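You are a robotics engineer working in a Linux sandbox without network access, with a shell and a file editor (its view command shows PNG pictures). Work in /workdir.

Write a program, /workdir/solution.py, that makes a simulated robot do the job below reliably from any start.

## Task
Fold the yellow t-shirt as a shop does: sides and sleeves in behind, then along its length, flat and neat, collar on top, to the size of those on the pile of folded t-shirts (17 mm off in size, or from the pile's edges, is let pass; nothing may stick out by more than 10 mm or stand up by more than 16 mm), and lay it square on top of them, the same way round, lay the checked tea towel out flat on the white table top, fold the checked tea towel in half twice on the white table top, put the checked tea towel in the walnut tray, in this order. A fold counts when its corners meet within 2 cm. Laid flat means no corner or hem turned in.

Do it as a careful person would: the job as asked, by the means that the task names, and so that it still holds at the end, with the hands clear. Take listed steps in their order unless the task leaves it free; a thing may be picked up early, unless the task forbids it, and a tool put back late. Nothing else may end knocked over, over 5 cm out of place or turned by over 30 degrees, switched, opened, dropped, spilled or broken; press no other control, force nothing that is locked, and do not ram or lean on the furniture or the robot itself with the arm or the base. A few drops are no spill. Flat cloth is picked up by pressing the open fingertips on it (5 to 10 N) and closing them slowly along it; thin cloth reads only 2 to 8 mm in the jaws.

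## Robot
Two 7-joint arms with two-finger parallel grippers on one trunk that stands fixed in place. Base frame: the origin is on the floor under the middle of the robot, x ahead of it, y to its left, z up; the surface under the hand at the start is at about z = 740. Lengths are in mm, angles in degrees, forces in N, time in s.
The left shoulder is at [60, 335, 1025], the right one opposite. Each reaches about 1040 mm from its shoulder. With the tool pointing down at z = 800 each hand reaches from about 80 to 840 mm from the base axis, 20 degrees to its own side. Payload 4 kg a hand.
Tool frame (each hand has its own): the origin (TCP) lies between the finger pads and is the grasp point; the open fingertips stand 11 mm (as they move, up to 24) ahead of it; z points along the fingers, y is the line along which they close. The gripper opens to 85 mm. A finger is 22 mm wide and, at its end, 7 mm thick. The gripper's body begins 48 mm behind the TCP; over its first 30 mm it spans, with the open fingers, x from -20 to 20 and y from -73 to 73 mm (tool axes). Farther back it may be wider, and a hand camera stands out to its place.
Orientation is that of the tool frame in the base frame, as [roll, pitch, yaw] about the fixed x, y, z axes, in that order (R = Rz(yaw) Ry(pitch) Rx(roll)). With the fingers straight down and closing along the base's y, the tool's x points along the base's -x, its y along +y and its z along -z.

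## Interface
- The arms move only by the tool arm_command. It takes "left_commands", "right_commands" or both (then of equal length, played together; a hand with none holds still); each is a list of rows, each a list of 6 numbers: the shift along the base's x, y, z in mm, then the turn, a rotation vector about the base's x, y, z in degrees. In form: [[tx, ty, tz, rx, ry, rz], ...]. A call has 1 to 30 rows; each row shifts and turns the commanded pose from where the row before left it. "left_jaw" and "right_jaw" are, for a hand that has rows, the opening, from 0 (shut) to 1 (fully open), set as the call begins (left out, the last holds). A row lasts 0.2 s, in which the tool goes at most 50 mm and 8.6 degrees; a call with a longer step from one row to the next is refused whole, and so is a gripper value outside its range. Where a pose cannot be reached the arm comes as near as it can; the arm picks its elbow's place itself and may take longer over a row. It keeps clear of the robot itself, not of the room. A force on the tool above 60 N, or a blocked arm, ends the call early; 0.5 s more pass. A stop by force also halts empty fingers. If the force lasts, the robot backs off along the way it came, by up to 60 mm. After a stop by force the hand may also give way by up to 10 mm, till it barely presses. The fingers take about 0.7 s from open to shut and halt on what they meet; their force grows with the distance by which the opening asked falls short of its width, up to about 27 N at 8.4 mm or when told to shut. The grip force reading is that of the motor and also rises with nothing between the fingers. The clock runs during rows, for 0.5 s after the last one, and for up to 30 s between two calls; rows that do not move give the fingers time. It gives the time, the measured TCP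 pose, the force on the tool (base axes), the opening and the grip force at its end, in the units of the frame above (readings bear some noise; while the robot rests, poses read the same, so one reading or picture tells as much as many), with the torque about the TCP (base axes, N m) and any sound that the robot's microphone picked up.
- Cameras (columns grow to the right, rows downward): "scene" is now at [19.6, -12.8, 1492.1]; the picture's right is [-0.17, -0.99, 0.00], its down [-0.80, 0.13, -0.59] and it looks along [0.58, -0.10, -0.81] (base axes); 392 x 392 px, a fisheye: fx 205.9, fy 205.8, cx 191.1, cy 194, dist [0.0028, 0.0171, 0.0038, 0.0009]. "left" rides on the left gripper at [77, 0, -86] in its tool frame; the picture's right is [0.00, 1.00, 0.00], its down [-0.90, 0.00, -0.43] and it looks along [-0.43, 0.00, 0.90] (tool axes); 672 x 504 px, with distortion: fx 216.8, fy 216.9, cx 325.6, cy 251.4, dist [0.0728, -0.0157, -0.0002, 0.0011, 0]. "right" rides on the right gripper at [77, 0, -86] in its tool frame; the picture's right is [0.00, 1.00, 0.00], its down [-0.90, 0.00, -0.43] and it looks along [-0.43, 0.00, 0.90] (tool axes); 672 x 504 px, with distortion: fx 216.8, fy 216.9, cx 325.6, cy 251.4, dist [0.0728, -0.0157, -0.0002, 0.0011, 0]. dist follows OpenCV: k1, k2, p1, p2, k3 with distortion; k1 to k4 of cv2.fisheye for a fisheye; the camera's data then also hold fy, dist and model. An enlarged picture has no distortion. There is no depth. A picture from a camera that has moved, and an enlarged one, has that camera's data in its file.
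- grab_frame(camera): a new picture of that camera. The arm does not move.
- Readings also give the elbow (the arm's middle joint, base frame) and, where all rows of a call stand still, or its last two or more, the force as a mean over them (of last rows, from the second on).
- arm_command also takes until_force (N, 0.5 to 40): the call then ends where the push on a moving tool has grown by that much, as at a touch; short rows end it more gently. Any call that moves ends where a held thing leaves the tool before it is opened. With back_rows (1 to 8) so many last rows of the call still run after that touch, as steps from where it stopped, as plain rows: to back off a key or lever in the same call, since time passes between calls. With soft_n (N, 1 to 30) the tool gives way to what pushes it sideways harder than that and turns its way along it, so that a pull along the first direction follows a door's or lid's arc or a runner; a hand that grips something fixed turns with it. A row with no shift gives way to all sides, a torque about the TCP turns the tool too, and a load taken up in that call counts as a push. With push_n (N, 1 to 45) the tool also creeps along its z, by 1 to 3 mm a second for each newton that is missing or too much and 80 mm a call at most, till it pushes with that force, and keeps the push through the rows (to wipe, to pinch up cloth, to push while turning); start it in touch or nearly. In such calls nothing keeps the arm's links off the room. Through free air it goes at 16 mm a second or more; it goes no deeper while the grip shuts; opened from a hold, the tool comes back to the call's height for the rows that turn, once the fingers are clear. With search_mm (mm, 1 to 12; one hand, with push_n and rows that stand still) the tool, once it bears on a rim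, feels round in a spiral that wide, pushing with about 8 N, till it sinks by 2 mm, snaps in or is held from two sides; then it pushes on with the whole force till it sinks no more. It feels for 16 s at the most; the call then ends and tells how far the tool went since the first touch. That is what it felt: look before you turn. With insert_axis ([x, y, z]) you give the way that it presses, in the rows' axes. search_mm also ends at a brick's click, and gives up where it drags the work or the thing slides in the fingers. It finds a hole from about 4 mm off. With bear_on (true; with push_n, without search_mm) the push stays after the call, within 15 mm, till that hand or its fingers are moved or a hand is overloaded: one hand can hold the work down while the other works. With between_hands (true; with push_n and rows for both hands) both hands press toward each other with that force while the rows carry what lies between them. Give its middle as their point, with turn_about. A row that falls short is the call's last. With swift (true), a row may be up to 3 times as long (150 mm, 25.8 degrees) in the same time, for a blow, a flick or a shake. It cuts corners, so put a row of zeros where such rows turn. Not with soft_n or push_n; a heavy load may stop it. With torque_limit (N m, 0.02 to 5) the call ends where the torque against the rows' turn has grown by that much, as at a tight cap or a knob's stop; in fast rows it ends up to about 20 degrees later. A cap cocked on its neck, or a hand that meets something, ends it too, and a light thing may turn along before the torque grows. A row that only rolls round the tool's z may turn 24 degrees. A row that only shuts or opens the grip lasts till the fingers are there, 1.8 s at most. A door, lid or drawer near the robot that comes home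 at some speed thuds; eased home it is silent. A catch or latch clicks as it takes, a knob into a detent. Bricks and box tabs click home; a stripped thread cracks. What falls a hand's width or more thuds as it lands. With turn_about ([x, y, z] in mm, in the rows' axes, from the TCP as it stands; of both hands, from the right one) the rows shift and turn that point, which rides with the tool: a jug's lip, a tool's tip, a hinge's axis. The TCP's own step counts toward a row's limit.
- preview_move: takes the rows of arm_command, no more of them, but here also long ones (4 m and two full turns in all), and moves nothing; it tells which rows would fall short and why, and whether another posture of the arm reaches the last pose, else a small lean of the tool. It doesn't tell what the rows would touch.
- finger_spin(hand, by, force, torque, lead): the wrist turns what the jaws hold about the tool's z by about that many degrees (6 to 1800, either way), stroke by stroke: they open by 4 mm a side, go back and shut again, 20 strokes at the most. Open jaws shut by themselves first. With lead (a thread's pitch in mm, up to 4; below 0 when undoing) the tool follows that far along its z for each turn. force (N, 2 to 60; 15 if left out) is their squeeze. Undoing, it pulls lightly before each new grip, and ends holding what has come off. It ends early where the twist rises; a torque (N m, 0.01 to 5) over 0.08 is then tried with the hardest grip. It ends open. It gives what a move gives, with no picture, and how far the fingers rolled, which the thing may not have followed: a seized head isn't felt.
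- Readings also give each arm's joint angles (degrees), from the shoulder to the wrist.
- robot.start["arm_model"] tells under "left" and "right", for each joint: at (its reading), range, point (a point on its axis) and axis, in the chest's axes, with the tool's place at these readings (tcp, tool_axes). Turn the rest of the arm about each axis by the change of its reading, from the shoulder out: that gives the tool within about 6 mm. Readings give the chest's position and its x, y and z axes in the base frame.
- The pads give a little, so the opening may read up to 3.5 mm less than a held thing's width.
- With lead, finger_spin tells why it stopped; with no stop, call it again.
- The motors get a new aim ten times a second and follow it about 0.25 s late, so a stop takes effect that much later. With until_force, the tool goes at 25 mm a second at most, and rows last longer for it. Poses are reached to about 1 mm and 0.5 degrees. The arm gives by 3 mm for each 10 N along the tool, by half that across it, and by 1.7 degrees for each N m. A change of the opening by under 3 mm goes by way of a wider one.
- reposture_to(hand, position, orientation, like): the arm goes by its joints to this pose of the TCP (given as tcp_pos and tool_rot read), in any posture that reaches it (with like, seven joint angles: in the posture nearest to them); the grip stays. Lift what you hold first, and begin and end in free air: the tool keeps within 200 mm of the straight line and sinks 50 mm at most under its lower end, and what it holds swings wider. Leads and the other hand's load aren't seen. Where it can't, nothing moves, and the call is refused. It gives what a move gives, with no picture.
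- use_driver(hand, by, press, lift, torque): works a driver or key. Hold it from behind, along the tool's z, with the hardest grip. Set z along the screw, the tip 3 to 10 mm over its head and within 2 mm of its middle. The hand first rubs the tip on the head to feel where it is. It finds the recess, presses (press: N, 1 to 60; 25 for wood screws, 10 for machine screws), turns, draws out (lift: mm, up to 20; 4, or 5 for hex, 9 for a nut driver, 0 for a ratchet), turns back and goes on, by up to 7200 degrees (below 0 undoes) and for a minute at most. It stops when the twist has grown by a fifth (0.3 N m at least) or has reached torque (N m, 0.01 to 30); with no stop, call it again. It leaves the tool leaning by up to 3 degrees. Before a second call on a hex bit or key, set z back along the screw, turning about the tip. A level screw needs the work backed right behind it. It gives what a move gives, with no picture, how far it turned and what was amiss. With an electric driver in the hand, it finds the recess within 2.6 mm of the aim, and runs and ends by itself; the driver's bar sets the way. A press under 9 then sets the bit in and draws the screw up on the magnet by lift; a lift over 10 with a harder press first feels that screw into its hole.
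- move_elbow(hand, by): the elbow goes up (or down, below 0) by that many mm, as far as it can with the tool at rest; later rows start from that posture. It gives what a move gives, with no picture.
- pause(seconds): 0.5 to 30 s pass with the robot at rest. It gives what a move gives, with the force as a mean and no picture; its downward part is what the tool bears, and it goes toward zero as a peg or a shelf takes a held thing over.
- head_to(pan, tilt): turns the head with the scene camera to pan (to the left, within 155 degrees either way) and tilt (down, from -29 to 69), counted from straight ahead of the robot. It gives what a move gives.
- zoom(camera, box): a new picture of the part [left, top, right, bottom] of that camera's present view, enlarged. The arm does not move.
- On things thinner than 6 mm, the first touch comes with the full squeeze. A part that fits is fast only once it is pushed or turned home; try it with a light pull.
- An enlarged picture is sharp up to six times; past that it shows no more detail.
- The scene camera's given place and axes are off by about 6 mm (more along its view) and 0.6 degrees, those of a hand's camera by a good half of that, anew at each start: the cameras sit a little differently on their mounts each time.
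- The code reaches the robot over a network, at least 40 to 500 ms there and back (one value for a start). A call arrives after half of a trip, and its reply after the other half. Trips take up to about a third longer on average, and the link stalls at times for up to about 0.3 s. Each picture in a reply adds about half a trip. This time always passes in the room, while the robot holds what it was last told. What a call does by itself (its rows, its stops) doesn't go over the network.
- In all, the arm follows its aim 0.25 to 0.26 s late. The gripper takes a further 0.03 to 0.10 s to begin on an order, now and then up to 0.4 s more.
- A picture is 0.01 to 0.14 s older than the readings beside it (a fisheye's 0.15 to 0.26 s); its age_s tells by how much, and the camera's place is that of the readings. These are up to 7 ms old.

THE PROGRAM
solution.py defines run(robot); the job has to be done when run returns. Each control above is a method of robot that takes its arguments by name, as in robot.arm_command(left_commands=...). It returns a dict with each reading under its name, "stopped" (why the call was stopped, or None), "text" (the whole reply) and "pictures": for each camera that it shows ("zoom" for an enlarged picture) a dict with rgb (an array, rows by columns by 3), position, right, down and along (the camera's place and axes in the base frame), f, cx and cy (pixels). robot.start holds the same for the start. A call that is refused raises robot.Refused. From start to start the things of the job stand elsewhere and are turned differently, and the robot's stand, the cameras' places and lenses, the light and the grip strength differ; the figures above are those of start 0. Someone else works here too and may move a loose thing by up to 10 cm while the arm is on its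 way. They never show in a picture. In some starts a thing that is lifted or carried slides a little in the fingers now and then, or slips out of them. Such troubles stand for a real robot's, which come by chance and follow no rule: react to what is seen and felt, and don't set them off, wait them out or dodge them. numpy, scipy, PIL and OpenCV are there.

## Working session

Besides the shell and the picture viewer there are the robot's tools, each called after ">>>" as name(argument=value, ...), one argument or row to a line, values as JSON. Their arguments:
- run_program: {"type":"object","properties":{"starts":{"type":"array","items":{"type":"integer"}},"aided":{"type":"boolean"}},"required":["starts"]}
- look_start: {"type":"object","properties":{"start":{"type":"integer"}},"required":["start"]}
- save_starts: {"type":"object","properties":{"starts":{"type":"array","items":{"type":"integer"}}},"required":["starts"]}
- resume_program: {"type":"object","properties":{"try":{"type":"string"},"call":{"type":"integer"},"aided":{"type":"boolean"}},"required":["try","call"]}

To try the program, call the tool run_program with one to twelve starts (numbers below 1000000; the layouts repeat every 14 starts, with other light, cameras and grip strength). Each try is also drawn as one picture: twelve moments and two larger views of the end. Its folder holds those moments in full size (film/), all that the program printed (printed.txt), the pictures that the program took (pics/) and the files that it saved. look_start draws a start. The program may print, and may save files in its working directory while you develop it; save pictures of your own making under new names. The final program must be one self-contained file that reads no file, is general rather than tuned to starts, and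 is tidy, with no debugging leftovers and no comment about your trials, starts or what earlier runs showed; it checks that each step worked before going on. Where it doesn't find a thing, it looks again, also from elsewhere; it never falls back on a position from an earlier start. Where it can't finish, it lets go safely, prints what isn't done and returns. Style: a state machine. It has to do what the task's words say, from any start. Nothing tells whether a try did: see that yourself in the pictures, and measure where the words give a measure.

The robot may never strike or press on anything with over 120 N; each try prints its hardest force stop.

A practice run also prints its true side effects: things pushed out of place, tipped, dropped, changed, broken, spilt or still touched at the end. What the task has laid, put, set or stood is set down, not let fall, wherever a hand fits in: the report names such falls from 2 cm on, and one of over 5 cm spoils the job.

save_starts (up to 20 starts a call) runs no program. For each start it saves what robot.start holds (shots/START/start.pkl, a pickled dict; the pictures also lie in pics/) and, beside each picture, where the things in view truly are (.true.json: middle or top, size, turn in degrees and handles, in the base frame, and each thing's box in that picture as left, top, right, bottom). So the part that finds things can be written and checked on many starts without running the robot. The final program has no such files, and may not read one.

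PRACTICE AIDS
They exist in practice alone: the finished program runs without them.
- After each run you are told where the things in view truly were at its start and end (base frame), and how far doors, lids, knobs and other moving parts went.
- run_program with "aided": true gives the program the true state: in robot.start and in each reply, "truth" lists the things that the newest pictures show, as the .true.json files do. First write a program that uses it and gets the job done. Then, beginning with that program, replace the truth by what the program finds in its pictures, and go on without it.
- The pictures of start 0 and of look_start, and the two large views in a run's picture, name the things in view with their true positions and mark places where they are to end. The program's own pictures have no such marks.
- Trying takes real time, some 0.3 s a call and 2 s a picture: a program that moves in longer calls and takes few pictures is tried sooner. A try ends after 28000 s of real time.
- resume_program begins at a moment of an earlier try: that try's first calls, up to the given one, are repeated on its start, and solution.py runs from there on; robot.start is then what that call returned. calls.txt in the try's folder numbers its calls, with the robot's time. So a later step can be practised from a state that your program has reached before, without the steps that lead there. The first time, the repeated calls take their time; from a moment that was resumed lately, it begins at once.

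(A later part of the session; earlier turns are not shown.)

```bash
cd /workdir; cat src/e*.py; sed -n 1,330p src/f*.py
```

```text
# ---------------------------------------------------------------- reading the shirt
# Pattern points are (from the hem toward the collar, to the left of the middle).

SHIRT_LENGTH, HEM_HALF = 435.0, 151.0
PATTERN = {
    "hem": [(0, HEM_HALF), (0, 0)],
    "waist": [(110, 153), (0, HEM_HALF)],
    "chest": [(235, 156), (110, 153)],
    "shoulder": [(428, 62), (395, 130)],
    "collar": [(421, 0), (424, 28), (SHIRT_LENGTH, 50), (428, 62)],
}


def pattern_edge(part):
    """Rows of [point, outward direction] along a part of the flat shirt's outline, both halves."""
    rows = []
    for start, end in itertools.pairwise(np.array(PATTERN[part], float)):
        for point in np.linspace(start, end, 2 * round(norm(end - start) / 9) + 1)[1::2]:
            rows.append([*point, *-left_of(unit(end - start))])
    return np.vstack([rows, np.array(rows) * [1, -1, 1, -1]])


class Shirt(Cloth):
    """Parts of its outline are recognised by laying the pattern on it."""

    TURN_WEIGHT = 14.0

    def __init__(self, view, mask, floor=0.0, thickness=5.0):
        super().__init__(view, mask, floor + thickness / 3, floor + thickness)
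        self.tree = cKDTree(np.c_[self.border, self.TURN_WEIGHT * outward(self.border)])
        self.print_shows = view.area(mask & (view.warmth > 0.75) & ~view.grown(~mask, 6)) > 150

    def nearest(self, frame, edge):
        apart, index = self.tree.query(np.c_[frame.world(edge[:, :2]), self.TURN_WEIGHT * edge[:, 2:] @ frame.axes])
        return apart, self.border[index]

    def match(self, frame, *parts):
        """From 0 to 1, how well the worst half of these parts is met."""
        misses = (self.nearest(frame, pattern_edge(part))[0].reshape(2, -1) for part in parts)
        return min(np.exp(-(miss / 12) ** 2).mean(axis=1).min() for miss in misses)

    def refine(self, frame, edge):
        for reach in np.geomspace(40, 8, 14):
            apart, seen = self.nearest(frame, edge)
            weight = 1 / (1 + (apart / reach) ** 2) ** 2
            middle, seen_middle = (np.average(points, axis=0, weights=weight) for points in (edge[:, :2], seen))
            spread = ((edge[:, :2] - middle).T * weight) @ (seen - seen_middle)
            angle = heading([np.trace(spread), spread[0, 1] - spread[1, 0]])
            frame = Frame(seen_middle - Frame((0, 0), angle).world(middle), angle)
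        return frame

    def fit(self, *parts):
        """The pattern's frame in which these parts lie best on the outline."""
        edge = np.vstack([pattern_edge(part) for part in parts])
        frames = []
        for angle in range(0, 360, 20):
            along = Frame(self.centre, angle).local(self.border)[:, 0]
            back = along.min() if "hem" in parts else along.max() - SHIRT_LENGTH
            frames += [self.refine(Frame(Frame(self.centre, angle).world([back, aside]), angle), edge)
                       for aside in (-50, 0, 50)]
        return max(frames, key=lambda frame: np.exp(-(self.nearest(frame, edge)[0] / 10) ** 2).mean())

    def folded_box(self, frame):
        """The rectangle round the folded shirt, turned from the frame's heading to run with its sides."""
        slope = np.mean([self.side(frame, sign)[0][0] for sign in (1, -1)])
        return bounding_box(self.border, frame.angle + np.degrees(np.arctan(slope)))


# ---------------------------------------------------------------- handling cloth, tray and pile

class Bench:
    """The table, what stands on it, and the handling that shirt and towel share."""

    ZONE_HALF_WIDTH = 255.0
    HOLD_DOWN, SNAG, DRAG = 8.0, 5.0, 3.0

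    def __init__(self, arms):
        self.arms = arms
        self.eye = Eye(arms)
        self.table = self.tray = self.pile = self.zone = None
        self.pile_height = 40.0
        self.cloth_borders = {}

    # -- looking

    def calibrate(self):
        sightings = []
        for x in (430, 650, 540):
            spots = {hand: np.array([x, 190 * SIDE[hand]]) for hand in HANDS}
            self.arms.move({hand: pose(spot, 120, heading(spot - self.eye.camera()[:2]))
                            for hand, spot in spots.items()}, jaws=dict.fromkeys(HANDS, 0), rest=3)
            sightings += filter(None, map(self.eye.fingertip, HANDS))
            if len(sightings) >= 4:
                return self.eye.calibrate(sightings)
        raise Setback("the head camera does not make out the fingertips")

    def close_view(self, border, margin=45.0, tile=330.0):
        return self.eye.top_view(border.min(axis=0) - margin, border.max(axis=0) + margin, tile=tile)

    def overview(self):
        """A top view of the whole table; notes where the cloths lie."""
        self.arms.withdraw()
        if self.table is None:
            view = self.eye.top_view((290, -900), (1100, 900), mm=2, tile=650)
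            self.table = find_table(view)
        else:
            view = self.eye.top_view(*self.table.corners(70)[[2, 0]], mm=2, tile=700)
        masks = {"shirt": shirt_mask(view, self.table), "towel": towel_mask(view, self.table)}
        self.cloth_borders = {name: view.outline(mask, 12) for name, mask in masks.items()
                              if view.area(mask) > 4e3}
        return view

    def see_tray(self, overview=None):
        rough = find_tray(overview or self.overview(), self.table)
        self.tray = find_tray(self.close_view(rough.corners(), 60, 480), self.table)
        return self.tray

    def see_pile(self, overview=None):
        rough = find_pile(overview or self.overview(), self.table, self.pile_height)
        self.pile = find_pile(self.close_view(rough.corners(), 60, 420), self.table, self.pile_height)
        return self.pile

    def look(self, name):
        """(top view, mask) of the shirt or the towel, close up."""
        self.arms.withdraw()
        mask_of = shirt_mask if name == "shirt" else towel_mask
        view = self.eye.top_view(*self.zone.corners(70)[[2, 0]] + [[0, -60], [0, 220]], mm=2, tile=1000)
        mask = mask_of(view, self.table)
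        if view.area(mask) < 4e3 or mask[:, :8].any() or mask[:, -8:].any():
            view = self.overview()
            mask = mask_of(view, self.table)
        if view.area(mask) >= 4e3:
            view = self.close_view(view.outline(mask), 40)
            mask = mask_of(view, self.table)
        if view.area(mask) < 4e3:
            raise Setback(f"the {name} is not in view")
        self.cloth_borders[name] = view.outline(mask, 12)
        return view, mask

    def choose_zone(self):
        """The strip of table to work on: before the robot, clear of the pile, with room beside it."""
        pile, table = self.pile.corners(12)[:, 1], self.table
        ys = np.arange(-300.0, 301.0, 5.0)
        on_pile = np.minimum(ys - pile.min(), pile.max() - ys) + self.ZONE_HALF_WIDTH
        cramped = abs(ys - table.origin[1]) + 425 - table.size[1] / 2
        y = ys[np.argmin(abs(ys - 30) + 20 * np.maximum(0, on_pile) + 3 * np.maximum(0, cramped))]
        self.zone = Box((table.origin[0], y), 0, (table.size[0], 2 * self.ZONE_HALF_WIDTH))

    def spot(self, depth, aside=0.0):
        """A point of the working strip, counted from the middle of its near edge."""
        return self.zone.world([depth - self.zone.size[0] / 2, aside])

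    def room(self, points):
        """How near the points come to the pile or the tray, and to which."""
        return min(((thing.beyond(points).min(), thing) for thing in (self.pile, self.tray)), key=lambda near: near[0])

    # -- the tray

    def tray_clearance(self, places, points):
        """Distance from the nearest of the points to the tray at each of these [x, y, heading]."""
        half = self.tray.size / 2 + 4
        along = ray(places[:, 2])[:, None]
        offsets = points - places[:, None, :2]
        return np.maximum(abs((offsets * along).sum(axis=-1)) - half[0],
                          abs((offsets * left_of(along)).sum(axis=-1)) - half[1]).min(axis=1)

    def tray_room(self, places):
        """Free room round the tray at each of these places."""
        cloths = [border for border in self.cloth_borders.values()
                  if min(thing.beyond(border.mean(axis=0)) for thing in (self.tray, self.pile)) > 0]
        obstacles = np.vstack([resample(self.pile.corners(12), 20), *cloths])
        along = abs(ray(places[:, 2]))
        extent = along * (self.tray.size[0] / 2 + 4) + along[:, ::-1] * (self.tray.size[1] / 2 + 4)
        to_edges = self.table.size / 2 - abs(places[:, :2] - self.table.origin) - extent
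        return np.minimum(self.tray_clearance(places, obstacles), to_edges.min(axis=1))

    def tray_places(self, step=20):
        """Places on the table for the tray, as [x, y, heading]."""
        low, high = self.table.corners(-110)[[2, 0]]
        axes = (np.arange(low[0], high[0], step), np.arange(low[1], high[1], step),
                self.tray.angle + np.arange(-90, 91, 15))
        return np.stack(np.meshgrid(*axes), axis=-1).reshape(-1, 3)

    def tray_route(self, goal):
        """The shortest free way to slide the tray to a place, straight or with one bend."""
        start = np.r_[self.tray.origin, self.tray.angle]
        goal = np.r_[goal[:2], start[2] + wrap(goal[2] - start[2], 180)]
        needed = min(12, *(self.tray_room(np.array([start, goal])) - 3))
        bends = self.tray_places(50)
        bends = np.vstack([(start + goal) / 2, bends[self.tray_room(bends) > needed]])
        lengths = norm(bends - start) + norm(bends - goal)
        for bend in bends[np.argsort(lengths)[:400]]:
            route = np.vstack([np.linspace(start, bend, 13), np.linspace(bend, goal, 13)[1:]])
            if self.tray_room(route).min() > needed:
                return route[::4]
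        return None

    def tray_grips(self, route):
        """(cost, plan) for each way that one hand can hold a rim all along the route."""
        found = []
        for hand, rim, flip, tilt in itertools.product(HANDS, range(4), (90, -90), (0, 15, 30, 42)):
            spots = route[:, :2] + (self.tray.size[rim % 2] / 2) * ray(route[:, 2] + 90 * rim)
            yaws = route[:, 2] + 90 * rim + flip
            rolls = yaws - heading(spots - SHOULDER[hand][:2])
            unwind = wrap(rolls.mean()) - rolls.mean()
            track = np.array([pose(spot, TRAY_HEIGHT - 13 - tilt / 10, yaw + unwind, tilt * ray(yaw))
                              for spot, yaw in zip(spots, yaws)])
            roll = abs(rolls + unwind).max()
            if roll < 150 and all(self.arms.posture(hand, p, p[4:])[2] for p in track):
                found.append((tilt + 0.1 * roll + 8 * (rim % 2 == 0), {hand: track}))
        return sorted(found, key=lambda grip: grip[0])

    def slide_tray(self, goals):
        """Take the tray by its rim and slide it toward the first of the goals that one grip can serve."""
        arms = self.arms
        routes = [route for route in map(self.tray_route, goals) if route is not None]
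        for stops, route in itertools.product((7, 5, 3), routes):
            for _, plan in self.tray_grips(route[:stops])[:3]:
                (hand, track), = plan.items()
                if not arms.can_follow(plan):
                    continue
                arms.move({hand: raised(track[0], 110)}, {hand: raised(track[0], 26)}, jaws={hand: 26})
                if arms.move({hand: track[0], "step": 5}, until_force=5)["stopped"]:
                    raise Setback("the fingers do not fit over the tray's rim")
                arms.move(jaws={hand: 0}, rest=1)
                arms.check_hold([hand])
                arms.move(*as_path({hand: raised(track, 2)}, step=35), {hand: track[-1]})
                arms.move(jaws={hand: 20}, rest=1)
                arms.move({hand: raised(track[-1], 90)})
                return
        raise Setback("no way to move the tray")

    # -- the pile

    def push_pile(self, goal):
        """Slide the pile lengthwise with the edges of two upright fingers, steering it as far as it lets."""
        arms, pile = self.arms, self.pile
        along, aside = pile.local(goal.origin)
        turn = np.clip(wrap(goal.angle - pile.angle), -abs(along) / 5, abs(along) / 5)
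        arc = along * np.tan(np.radians(turn / 2))
        frames = steered(pile, pile.moved(along, arc + np.clip(aside - arc, -along ** 2 / 1300, along ** 2 / 1300), turn))

        def at(frame, gap):
            behind = frame.world([-np.sign(along) * (pile.size[0] / 2 + 12 + gap), 0])
            return pose(behind, 5 - finger_retreat(FULL_OPENING), frame.angle)

        plan = arms.choose([[at(pile, 25)] + [at(frame, 0) for frame in frames] + [at(frames[-1], 25)]], 0)
        (hand, track), = plan.items()
        arms.hover({hand: track[0]}, FULL_OPENING, 130)
        arms.move({hand: raised(track[0], 60)})
        if arms.move({hand: track[0], "step": 5}, until_force=6)["stopped"] and arms.at[hand][2] > track[0][2] + 12:
            raise Setback("the fingers do not get down behind the pile")
        arms.move(*as_path(plan, 1, 2, step=12), *as_path(plan, 2, -1, step=20))
        arms.move({hand: track[-1]})

    # -- cloth

    def take(self, plan, opening):
        """Pinch the cloth at the first poses of a plan."""
        poses = as_path(plan)[0]
        self.arms.hover(poses, opening, 130)
        self.arms.pinch(poses, opening)

    def shift_heap(self, start, goal):
        """Take a heap of cloth by its middle and slide it aside."""
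        arms = self.arms
        plan = arms.choose([[pose(start, 6, 0), pose(start, 20, 0), pose(goal, 20, 0), pose(goal, 12, 0)]], 90)
        (hand, track), = plan.items()
        arms.move({hand: raised(track[0], 140)}, {hand: raised(track[0], 30)}, {hand: track[0], "step": 15},
                  jaws={hand: 75})
        arms.move(jaws={hand: 0}, rest=1)
        if not arms.holds(hand):
            self.take({hand: raised(track, -4)}, 50)
        arms.move(*as_path(plan, 1))
        arms.let_go([hand], 70)

    def draw(self, start, goal, lift=25.0):
        """Pinch a point of a cloth and draw it along the table."""
        yaw = heading(goal - start)
        track = [pose(start, 2, yaw), pose(start + 0.25 * (goal - start), lift, yaw),
                 pose(start + 0.8 * (goal - start), lift, yaw), pose(goal, 5, yaw)]
        plan = self.arms.choose([track], 90)
        self.take(plan, 40)
        self.arms.move(*as_path(plan, 1))
        self.arms.let_go(plan, away=dict.fromkeys(plan, 15 * unit(goal - start)))

    def trail_out(self, grip, length, floor=0.0, depth=230.0):
        """Hang a cloth from one (point, yaw) grip and lay it out long across the working strip."""
        arms = self.arms
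        plan = arms.choose([[pose(grip[0], floor + 2, grip[1])]], 60)
        (hand, track), = plan.items()
        self.take(plan, 42)
        yaw = np.clip(track[0][3], -60, 60)

        def at(aside, height, **extra):
            return {hand: pose(self.spot(depth, 25 + SIDE[hand] * aside), height, yaw), **extra}

        arms.move({hand: raised(track[0], 200)}, at(0, length + 70), at(-240, length + 40), rest=4)
        arms.move(at(-160, length - 50, step=35), at(190, 65), at(260, 20, step=30))
        arms.let_go([hand], 45, {hand: np.array([0, 20 * SIDE[hand]])})

    def lift_off(self, cloth, thing, height):
        """Take a cloth well away from the edges of the thing that it lies on, and lay it out beyond that."""
        inner = cloth.view.points[~cloth.view.grown(~cloth.mask, 16)]
        inner = np.vstack([cloth.centre, inner])
        point = inner[abs(thing.beyond(inner)).argmax()]
        depth = thing.corners()[:, 0].max() - self.spot(0)[0] + 110
        self.trail_out((point, 0), 440, height * (thing.beyond(point) < 40), min(depth, 455))

    def lift_and_lay(self, grips, bed, *, outward=None, turn_over=False, opening=40.0, release=4.0, slack=40.0,
                     wipe=False):
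        """Hang a cloth from two (point, yaw) grips, stretch it and lay it down trailing.

        bed(span) gives how far it hangs, and the depth and side of the spot where its middle is to lie.
        It is laid the way that outward, from the cloth to the held edge, then points, which keeps its top
        side up; with turn_over the other way; else away from the robot.
        With wipe, what is laid away from the robot is drawn up over the table's edge, which opens a hem
        that is turned under. Returns where the hands let go.
        """
        arms = self.arms
        plan = self.choose_lift(grips, slack, outward if wipe else None)
        self.take(plan, opening)
        yaws = {hand: plan[hand][1][3] for hand in HANDS}
        turn = yaws["left"] - plan["left"][0][3]
        away = outward is None or (ray(heading(outward) + turn)[0] > 0) != turn_over
        span = norm(plan["left"][1][:2] - plan["right"][1][:2])
        length, middle, aside = bed(span)

        def pair(depth, height, width, **extra):
            return {**{hand: pose(self.spot(depth, aside + SIDE[hand] * width / 2), height, yaws[hand],
                                  (0, -SIDE[hand] * lean_apart(width))) for hand in HANDS}, **extra}

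        depth, high = (200 if away else 400), length + 50
        ease = 8 * unit(arms.at["right"][:2] - arms.at["left"][:2])
        arms.move({hand: arms.at[hand] + pose(SIDE[hand] * ease, 150, 0) for hand in HANDS}, pair(depth, high, span))
        arms.check_hold(HANDS)
        arms.move(pair(depth, high, min(540, span + 300), step=6), until_force=2.8)
        span = norm(arms.at["left"][:2] - arms.at["right"][:2]) - 6
        self.hung(span)
        length, middle, aside = bed(span)
        sense = 1 if away else -1
        end = middle + sense * length / 2
        if wipe and away:
            arms.move(pair(-55, length + 30, span), rest=1)
            begin = [pair(-55, 85, span), pair(70, 65, span, step=36)]
        else:
            arms.move(pair(end - sense * (length + 90), length + 30, span), rest=3)
            begin = [pair(end - sense * (length - 20), length - 45, span, step=36)]
        arms.move(*begin, pair(end - sense * 70, release + 40, span), pair(end, release, span, step=25))
        ends = np.array([arms.at[hand][:2] for hand in HANDS])
        arms.let_go(HANDS, 28 + 0.7 * release, {hand: np.array([10 * sense, 8 * SIDE[hand]]) for hand in HANDS})
        return ends

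    def stroke_out(self, tracks):
        """Skim outward over a cloth from two points, each hand in turn holding it down for the other."""
        arms = self.arms
        plan = arms.choose([np.array(tracks[0])[[0, 1, 0]], np.array(tracks[1])[[0, 0, 1]]], 30)
        starts = as_path(plan)[0]
        arms.move({hand: raised(p, 90) for hand, p in starts.items()})
        for turn, (stroking, holding) in enumerate(itertools.permutations(plan), 1):
            arms.move({hand: raised(p, 28) for hand, p in starts.items()}, jaws={stroking: 0, holding: 8}, rest=SETTLE)
            arms.sync()
            arms.move({**starts, "step": 15})
            arms.bear([holding], self.HOLD_DOWN, bear_on=True)
            arms.move({stroking: plan[stroking][turn], "step": 5}, until_force=self.SNAG)
            arms.move({hand: raised(arms.at[hand], 40 * turn) for hand in HANDS})

    def tug(self, tracks):
        """Press on two points of a cloth and draw them along the table."""
        arms = self.arms
        plan = arms.choose(tracks, 60)
        arms.move(*({hand: raised(track[0], by) for hand, track in plan.items()} for by in (90, 14, 0)),
                  jaws=dict.fromkeys(HANDS, 0))
        arms.bear(HANDS, 2 * self.DRAG)
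        arms.slide(plan, self.DRAG)
        arms.move({hand: raised(arms.at[hand], 90) for hand in HANDS})

    def pat(self, points, yaw, height):
        """Press a folded cloth down to a height at some points."""
        plan = self.arms.choose([[pose(point, height + above, yaw) for point in points for above in (33, 0, 0, 33)]], 0)
        self.arms.hover(as_path(plan)[0], 30, 60)
        self.arms.move(*as_path(plan, step=20))

    def hung(self, span):
        pass

    def choose_lift(self, grips, slack, lead):
        """Plan from two pinches to where the hands are side by side; lead had better point ahead then."""
        span = max(140, norm(grips[0][0] - grips[1][0]) - 15)
        found = []
        for ordered in (grips, grips[::-1]):
            turn = wrap(90 - heading(ordered[0][0] - ordered[1][0]))
            tracks = [[pose(point, 2, yaw), pose(self.spot(300, SIDE[hand] * span / 2), 200, yaw + turn,
                                                 (0, -SIDE[hand] * lean_apart(span)))]
                      for hand, (point, yaw) in zip(HANDS, ordered)]
            awkward = 0.4 * abs(turn) + (0 if lead is None or ray(heading(lead) + turn)[0] > 0 else 120)
            if abs(turn) < 125:
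                found += [(cost + awkward, plan) for cost, plan in self.arms.plans(tracks, slack, [HANDS])]
```

```bash
cd /workdir; sed -n 331,482p src/f*.py; sed -n 1,270p src/g*.py
```

```text
        return self.arms.first_workable(found)

    def carry(self, ways, span, *, opening=36.0, stretch=4.0, settle=3):
        """Pinch the shirt at two points and lead both hands, side by side, through the ways.

        A way is (frame, along, height, lean): the hands' middle lies that far along the frame's heading.
        They rest after the first few ways, let go at the last but one and leave by the last.
        """
        arms = self.arms
        yaws = np.unwrap([frame.angle for frame, *_ in ways], period=360) + 90
        for width in (span, 0.95 * span):
            tracks = [[pose(frame.world([along, sign * (width + stretch * (i > 0)) / 2]), height, yaws[i],
                            [lean, -sign * lean_apart(width)] @ frame.axes)
                       for i, (frame, along, height, lean) in enumerate(ways)] for sign in (1, -1)]
            plan = arms.choose(tracks, 10)
            self.take(plan, opening)
            if width < span or min(map(arms.width, HANDS)) > FRONT_AND_BACK:
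                break
            arms.let_go(HANDS)
        arms.move(*as_path(plan, 1, settle, step=40), rest=4)
        arms.sync()
        arms.check_hold(HANDS)
        arms.move(*as_path(plan, settle, -1, step=30))
        out = {hand: track[-1] - track[-2] for hand, track in plan.items()}
        arms.let_go(HANDS, away={hand: out[hand][:2] for hand in HANDS}, rise=out["left"][2])

    def fold_under(self, crease, span, goal, hang):
        """Lift a cloth by a crease till it hangs, and lay it down with the crease leading.

        What lay ahead of the crease, a frame, ends underneath; the crease ends at the goal.
        """
        aloft = crease.moved(-0.3 * hang)
        start = goal.moved(-hang - 30)
        ways = [(crease, 0, 2, 0)] + [(aloft.toward(start, part), 0, hang + 25, 0) for part in (0, 1 / 3, 2 / 3, 1)]
        landing = [(goal, 25 - hang, hang - 35, 0)]
        self.carry(ways + landing + laying(goal, 7, 28), span, settle=len(ways))

    def take_by_sides(self, points, least_width, scoop):
        """Take an end that overhangs the table's edge from the left and the right. Gives the points taken.

        The lower fingers first reach in farther by scoop and lift the corners, which may droop.
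        """
        arms = self.arms
        under = points + [[0, -scoop], [0, scoop]]
        arms.move(from_sides(points, 110), from_sides(points, 36), jaws=dict.fromkeys(HANDS, 72), rest=SETTLE)
        arms.sync()
        descent = from_sides(points, 24), from_sides(points, -17, step=5), from_sides(under, -17, step=5)
        if arms.move(*descent, until_force=6)["stopped"] and arms.at["left"][2] > -6:
            raise Setback("the fingers do not get past the table's edge")
        arms.move(*(from_sides(under, height) for height in (-17, -17, -1)), jaws=dict.fromkeys(HANDS, 46))
        arms.move(from_sides(points, -4), jaws=dict.fromkeys(HANDS, 16))
        arms.move(jaws=dict.fromkeys(HANDS, 0), rest=1)
        arms.sync()
        if min(map(arms.width, HANDS)) < least_width:
            self.leave_by_sides(0)
            raise Setback("a layer is missing from the fingers")
        return np.array([arms.at[hand][:2] for hand in HANDS])

    def leave_by_sides(self, rise):
        self.arms.let_go(HANDS, 18, {hand: np.array([0, 35 * SIDE[hand]]) for hand in HANDS}, rise)

    def drift(self, view, point, most=14):
        """How far the cloth round a point has slid since a view was taken."""
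        now = self.eye.top_view(point - 65, point + 65)
        before = view.read(view.warmth, now.points[most:-most, most:-most])
        likeness = cv2.matchTemplate(now.warmth, before, cv2.TM_CCOEFF_NORMED)
        return (most - np.array(np.unravel_index(likeness.argmax(), likeness.shape))) * (likeness.max() > 0.7)

    def fold_over(self, view, starts, ends, least_width):
        """Turn an overhanging end over, so that two of its points (left, right) come to lie at the ends."""
        arms = self.arms
        taken = self.take_by_sides(starts, least_width, 11)
        way = ends + (taken - starts) * [-1, 1] - taken
        length = way[:, 0].mean()
        # part of the way, height, roll, tilt
        arc = [(12 / length, 18, 15, 53), (0.2, 0.2 * length, 50, 68), (0.35, 0.305 * length, 70, 71.5),
               (0.5, 0.41 * length, 90, 75), (0.8, 0.27 * length, 125, 70), (0.95, 0.11 * length, 160, 55),
               (1, 8, 180, 45)]
        arms.move(*(from_sides(taken + part * way, *rest, step=25) for part, *rest in arc[:3]))
        way += self.drift(view, ends.mean(axis=0) - [25, 0])
        arms.move(*(from_sides(taken + part * way, *rest, step=25) for part, *rest in arc[3:]))
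        self.leave_by_sides(12)

    def lift_over_rim(self, starts, ends):
        """Hang a folded cloth from its overhanging end and draw it into the tray over the far rim."""
        self.take_by_sides(starts, TWO_LAYERS, 0)
        # shift ahead, height, roll, tilt
        up = [(starts, 10, 18, 15, 53), (starts, 50, 80, 50, 66), (starts, 115, 170, 80, 73), (ends, 205, 170, 80, 73)]
        down = [(ends, 205, 122, 80, 73), (ends, 150, 120, 70, 71), (ends, 108, 100, 50, 64), (ends, 72, 62, 25, 52),
                (ends, 50, 34, 5, 42), (ends, 0, TRAY_FLOOR + 8, 3, 38)]
        for ways in (up, down):
            self.arms.check_hold(HANDS)
            self.arms.move(*(from_sides(points + [shift, 0], *rest, step=25) for points, shift, *rest in ways))
        self.leave_by_sides(35)

    def set_down(self):
        """Lower what the hands hold onto the table, let go and clear them."""
        arms = self.arms
        arms.sync()
        shut = [hand for hand in HANDS if arms.jaws[hand] == 0]
        high = [hand for hand in shut if arms.holds(hand) and arms.at[hand][2] > 30]
        if high and self.zone:
            with contextlib.suppress(Setback):
                arms.withdraw([hand for hand in HANDS if not arms.holds(hand)])
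                middle = np.mean([arms.at[hand][:2] for hand in high], axis=0)
                shift = self.spot(320, 120) - middle
                over = {hand: np.r_[arms.at[hand][:2] + shift, 330, arms.at[hand][3], 0, 0] for hand in high}
                low = {hand: p + pose((-110, 0), 65 - p[2], 0) for hand, p in over.items()}
                arms.move(over, low)
                arms.move({hand: raised(p, -55) for hand, p in low.items()}, until_force=4)
        with contextlib.suppress(Setback):
            if shut:
                arms.move(jaws=dict.fromkeys(shut, 28), rest=2)
            arms.move({hand: raised(arms.at[hand], 100) for hand in HANDS})
        for hand in sorted(HANDS, key=lambda hand: -SIDE[hand] * arms.at[hand][1]):
            with contextlib.suppress(Setback):
                arms.withdraw([hand])
                continue
            with contextlib.suppress(Setback):
                arms.reset_posture(hand)


def lean_apart(span):
    """How far two hands lean apart to have room side by side."""
    return np.interp(span, [140, 260], [15, 0])


def from_sides(points, height, roll=0, tilt=45, **extra):
    """The way at which the hands point inward at two points (left, right), rolled about the line between them."""
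    ahead = np.interp(points[:, 0].mean(), [350, 520], [5, 0])
    return {**{hand: pose(point, height, SIDE[hand] * roll, [ahead, -SIDE[hand] * tilt])
               for hand, point in zip(HANDS, points)}, **extra}


def strokes(starts, ways):
    """Tracks for fingertips that slide broadside from two points."""
    return [[pose(point, 3.2, heading(way) + 90) for point in (start, start + way)]
            for start, way in zip(starts, np.broadcast_to(ways, (2, 2)))]


def laying(goal, release, tilt):
    """The last ways of a carry: tow the held edge to the goal, fingers trailing, and leave ahead."""
    return [(goal, -90, release + 43, -tilt / 2), (goal, -33, release + 20, -tilt), (goal, 0, release, -tilt),
            (goal, 8 + 0.4 * tilt, release + 22, -tilt)]


def between(points, heading_near):
    """(frame, span) of a line through two points, headed square to it and nearest to the given way."""
    across = heading(points[1] - points[0]) + 90
    return Frame(np.mean(points, axis=0), heading_near + wrap(across - heading_near, 180)), norm(points[1] - points[0])


# ---------------------------------------------------------------- the job

class Job:
    """The state machine. A state is a method that looks, acts and names the next state."""

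    # state: (how often it may be entered, what follows a setback, what follows if it is out of reach)
    STATES = {
        "survey": (3, "survey", "survey"),
        "park_tray": (16, "park_tray", "park_tray"),
        "spread_shirt": (40, "spread_shirt", "spread_shirt"),
        "lift_shirt": (24, "spread_shirt", "shake_out_shirt"),
        "shake_out_shirt": (8, "spread_shirt", "spread_shirt"),
        "fold_first_side": (8, "spread_shirt", "lift_shirt"),
        "fold_second_side": (8, "fold_second_side", "shake_out_shirt"),
        "fetch_pile": (12, "fetch_pile", "clear_pile"),
        "fold_onto_pile": (6, "fetch_pile", "clear_pile"),
        "check_shirt": (6, "clear_pile", "clear_pile"),
        "clear_pile": (10, "clear_pile", "clear_pile"),
        "return_pile": (20, "return_pile", "return_pile"),
        "spread_towel": (90, "spread_towel", "spread_towel"),
        "lift_towel": (40, "spread_towel", "spread_towel"),
        "smooth_towel": (30, "spread_towel", "spread_towel"),
        "shift_towel": (30, "spread_towel", "spread_towel"),
        "check_fold": (40, "check_fold", "clear_tray"),
        "edge_towel": (50, "check_fold", "clear_tray"),
        "halve_towel": (16, "check_fold", "clear_tray"),
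        "quarter_towel": (12, "check_fold", "clear_tray"),
        "fetch_tray": (20, "fetch_tray", "fetch_tray"),
        "load_tray": (8, "check_fold", "clear_tray"),
        "check_towel": (8, "clear_tray", "clear_tray"),
        "clear_tray": (12, "clear_tray", "park_tray"),
        "return_tray": (8, "return_tray", "return_tray"),
    }
    PATIENCE = 2100.0
    STEPS = ("fold the t-shirt and lay it on the pile", "put the pile back in its place",
             "lay the tea towel out flat", "fold the tea towel in half twice", "put the tea towel in the tray",
             "put the tray back in its place")
    STRIP_LENGTH, STRIP_WIDTHS, HEM_GAP = 446.0, np.array([182.0, 182.0]), 14.0
    COLLAR_HALF, TOW_HEIGHT = 230.0, 78.0
    EDGE_GRIP = 19.0
    # for each round of strokes: the least part of the towel's area, the most that a side and a corner may lack
    WORTH_STROKING = ((0.865, 72, 30), (0.9, 55, 20), (0.92, 42, 17))

    def __init__(self, robot):
        self.arms = Arms(robot)
        self.bench = Bench(self.arms)
        self.visits = Counter()
        self.done = dict.fromkeys(self.STEPS, False)
        self.pile_home = self.tray_home = self.dock = None
        self.shirt = self.shirt_frame = self.packet_offset = None
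        self.towel = None
        self.folds = 0
        self.given_up = False
        self.last_held = np.empty((0, 2))
        self.best_area = self.turning = 0.0
        self.tries = Counter()

    def run(self, state="survey"):
        while state != "finished":
            limit, after_setback, if_out_of_reach = self.STATES[state]
            self.visits[state] += 1
            out_of_time = state.startswith("lift") and self.arms.reading["time_s"] > self.PATIENCE
            if self.visits[state] > limit or out_of_time:
                state = self.give_up(state)
                continue
            try:
                state = getattr(self, state)()
            except Setback as setback:
                print(f"{state}: {setback}")
                self.bench.set_down()
                state = if_out_of_reach if isinstance(setback, OutOfReach) else after_setback
        left = [step for step, done in self.done.items() if not done]
        print("Not done: " + "; ".join(left) if left else "The job is done.")

    def give_up(self, state):
        """Leave the rest undone, but put the pile and the tray back."""
        print(f"Giving up in {state}.")
        self.given_up = True
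        if state in ("survey", "return_tray"):
            return "finished"
        return "return_tray" if state == "return_pile" else "return_pile"

    def may_try(self, what, times):
        self.tries[what] += 1
        return self.tries[what] <= times

    def mark(self, step, done=True):
        self.done[self.STEPS[step]] = done

    # -- making room

    def survey(self):
        bench = self.bench
        for hand in HANDS:
            self.arms.reset_posture(hand)
        bench.calibrate()
        view = bench.overview()
        self.tray_home = bench.see_tray(view)
        bench.pile_height = self.arms.feel_height(find_pile(view, bench.table, bench.pile_height).origin, 85) + 2
        self.arms.withdraw()
        self.pile_home = bench.see_pile(view)
        bench.choose_zone()
        self.dock = self.choose_dock()
        return "park_tray"

    def choose_dock(self):
        """Where the pile is to stand for both hands to reach it, with room for the shirt before its collar."""
        pile, table = self.bench.pile, self.bench.table
        near, left = table.origin + table.size / [-2, 2]
        ahead = pile.size[0] / 2 + self.HEM_GAP + self.STRIP_LENGTH
        y = min(-170, left - 20 - ahead)
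        way = y - pile.origin[1]
        leans = np.arange(-4.0, 13.0)
        arc = pile.origin[0] - way * np.tan(np.radians(wrap(pile.angle - 90) + leans) / 2)
        xs = arc + np.clip(near + 128 - arc, -way ** 2 / 2000, way ** 2 / 2000)
        best = np.argmin(abs(xs - ahead * np.sin(np.radians(leans)) - near - 130) + 3 * abs(leans))
        return Frame((xs[best], y), 90 + leans[best])

    def park_tray(self):
        """Slide the tray out of the room that the cloths and the pile need."""
        bench = self.bench
        tray = bench.see_tray()
        beside_dock = self.dock.moved(350, -90)
        areas = [bench.zone, Box(beside_dock.origin, beside_dock.angle, (480, 400))]
        areas += [Box(frame.origin, frame.angle, bench.pile.size + [90, 40])
                  for frame in steered(self.pile_home, self.dock, 4)]
        needed = np.vstack([resample(area.corners(-inset), 40) for area in areas
                            for inset in np.arange(0, area.size.min() / 2, 90)])
        if bench.tray_clearance(np.r_[tray.origin, tray.angle][None], needed)[0] > -12 or not self.may_try("park", 4):
            del self.tries["park"]
            return "spread_towel" if self.packet_offset else "spread_shirt"
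        places = bench.tray_places()
        places = places[bench.tray_room(places) > 10]
        cost = (norm(places - np.r_[tray.origin, tray.angle]) + 4 * np.maximum(0, 35 - bench.tray_room(places))
                + 25 * np.maximum(0, 5 - bench.tray_clearance(places, needed)))
        places = places[np.argsort(cost)]
        sides = np.sign(bench.zone.local(places[:, :2])[:, 1])
        bench.slide_tray([*places[sides == sides[0]][:48:6], *places[sides != sides[0]][:48:12]])
        return "park_tray"

    def clear_towel_away(self, far):
        """Slide the heaped towel beside the working strip, and with far into the table's far corner."""
        bench = self.bench
        if "towel" not in bench.cloth_borders:
            return False
        heap = bounding_box(bench.cloth_borders["towel"], 0)
        middle = heap.origin - [12, 0]
        edge = bench.table.corners(-15)[0] - heap.size / 2
        goal = np.minimum(bench.spot(570, 235 + heap.size[1] / 2), edge)
        goal = np.array([goal[0] if far else middle[0], max(goal[1], min(middle[1], edge[1]))])
        if norm(goal - middle) < (90 if far else 35):
            return False
        bench.shift_heap(middle, goal)
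        bench.overview()
        return True

    # -- the shirt

    def see_shirt(self, floor=0.0, thickness=5.0):
        self.shirt = Shirt(*self.bench.look("shirt"), floor, thickness)
        return self.shirt

    def spread_shirt(self):
        """See whether the shirt lies flat and face up."""
        if self.visits["spread_shirt"] == 1:
            self.clear_towel_away(far=False)
        shirt = self.see_shirt()
        if shirt.area > 1.15e5 and shirt.print_shows:
            self.shirt_frame = whole = shirt.fit(*PATTERN)
            if (shirt.match(whole, "chest") > 0.5 and shirt.match(whole, "hem", "waist") > 0.25
                    and shirt.match(whole, "shoulder", "collar") > 0.1):
                del self.tries["shirt lift"]
                return "fold_first_side"
        return "lift_shirt" if self.may_try("shirt lift", 7) else "shake_out_shirt"

    def lift_shirt(self):
        """Lift the shirt by its shoulders if they show, else by its tips, and lay it down trailing."""
        shirt = self.shirt
        top = shirt.fit("collar", "shoulder", "chest") if shirt.area > 6e4 else None
        if top and shirt.match(top, "collar") + shirt.match(top, "shoulder") > 1.0:
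            outward = top.axes[0]
            grips = [(shirt.closest(top.world([396, 130 * sign])) - 16 * outward, top.angle) for sign in (1, -1)]
            with contextlib.suppress(OutOfReach):
                self.bench.lift_and_lay(grips, lambda span: (385, 275, 0), outward=outward,
                                        turn_over=not shirt.print_shows, opening=34)
                return "spread_shirt"
        self.lift_by_tips(Cloth(shirt.view, shirt.view.opened(shirt.mask, 9)))
        return "spread_shirt"

    def lift_by_tips(self, heap):
        """Lift a cloth by its near left and near right tips; draw them apart first if they lie to one side."""
        bench = self.bench
        grips = [heap.tip_grip(heap.extreme(ray(way)), 18) for way in (140, -112)]
        for hand, (point, _) in zip(HANDS, grips):
            if SIDE[hand] * bench.zone.local(point)[1] < 20:
                return bench.draw(point, bench.spot(350, 100 * SIDE[hand]))
        try:
            bench.lift_and_lay(grips, lambda span: (390, 280, 0), opening=44)
        except OutOfReach:
            bench.draw(grips[1][0], bench.spot(300, -170))

    def shake_out_shirt(self):
        """Hang the shirt from one end, so that all its folds fall open."""
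        shirt = self.see_shirt()
        way = self.shirt_frame.axes[0] if self.shirt_frame else ray(90)
        del self.tries["shirt lift"]
        self.bench.trail_out(shirt.tip_grip(shirt.extreme(way), 20), 460)
        return "spread_shirt"

    def side_crease(self, frame, asides):
        """The two points, at hem and shoulder, by which a side is folded under."""
        return np.array([frame.world([self.shirt.crossing(frame, asides[0])[0] + 17, asides[0]]),
                         frame.world([self.shirt.crossing(frame, asides[1])[1] - 19, asides[1]])])

    def fold_first_side(self):
        """Hang the shirt from one side's crease and lay it down in line with the pile's dock."""
        frame = self.shirt_frame
        neck = self.shirt.refine(frame, np.vstack([pattern_edge("collar"), pattern_edge("shoulder")])).world([410, 0])
        frame = Frame(frame.origin, heading(neck - frame.origin))
        if self.clear_towel_away(far=True):
            self.clear_towel_away(far=True)
        points = self.side_crease(frame, self.STRIP_WIDTHS / 2 + [3, 10])
        self.shirt_frame = self.dock.moved(self.bench.pile.size[0] / 2 + self.HEM_GAP + 5)
        crease, span = between(points, frame.angle + 90)
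        goal, _ = between(self.shirt_frame.world(frame.local(points)), self.shirt_frame.angle + 90)
        self.bench.fold_under(crease, span, goal.moved(-12), 310)
        return "fold_second_side"

    def fold_second_side(self):
        """Lift the other crease till side and sleeve hang, and lay it down again with them behind."""
        shirt, frame = self.see_shirt(), self.shirt_frame
        edge, stray = shirt.side(frame, 1)
        size = bounding_box(shirt.border, frame.angle).size
        self.note("first side", np.polyval(edge, [15, 400]), stray, size, shirt.area)
        if size[1] < self.STRIP_WIDTHS[1] + 25:
            return "fetch_pile"
        if self.fault(not shirt.print_shows or stray > 14 or abs(size[0] - self.STRIP_LENGTH) > 35
                      or abs(np.polyval(edge, [15, 400]) - self.STRIP_WIDTHS / 2).max() > 25, "first side fold"):
            return "shake_out_shirt"
        points = self.side_crease(frame, np.polyval(edge, [15, 400]) - self.STRIP_WIDTHS - 3)
        crease, span = between(points, frame.angle - 90)
        lift = [(crease, along, height, 0) for along, height in ((0, 2), (-60, 110), (-165, 172), (-150, 135))]
        self.bench.carry(lift + laying(crease.moved(-12), 7, 28), span)
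        return "fetch_pile"

    def fetch_pile(self):
        """Check the strip that the shirt now is, and push the pile up to its hem."""
        bench = self.bench
        shirt = self.see_shirt(thickness=10)
        strip = shirt.folded_box(self.shirt_frame)
        (left, left_stray), (right, right_stray) = (shirt.side(strip, sign) for sign in (1, -1))
        widths = np.polyval(left - right, [-200, 180])
        self.note("strip", strip.origin, strip.angle, strip.size, widths, left_stray, right_stray)
        if self.fault(not shirt.print_shows or abs(strip.size[0] - self.STRIP_LENGTH) > 30
                      or max(left_stray, right_stray) > 14 or abs(widths - self.STRIP_WIDTHS).max() > 24, "strip"):
            return "clear_pile"
        self.shirt_frame = strip
        pile = bench.see_pile()
        goal = strip.moved(-strip.size[0] / 2 - self.HEM_GAP - pile.size[0] / 2)
        if pile.local(goal.origin)[0] > 25:
            bench.push_pile(goal)
            pile = bench.see_pile()
        self.note("pile", goal.local(pile.origin), pile.angle - goal.angle)
        return "fetch_pile" if pile.local(goal.origin)[0] > 40 else "fold_onto_pile"

    def fold_onto_pile(self):
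        """Tow the strip by its middle, low over its own hem half, which rolls under, and onto the pile."""
        strip, pile, floor = self.shirt_frame, self.bench.pile, self.bench.pile_height
        crease = strip.moved(strip.size[0] / 2 - self.COLLAR_HALF, turn=180)
        sides = self.shirt.crossing(crease.moved(0, turn=90), 0)
```

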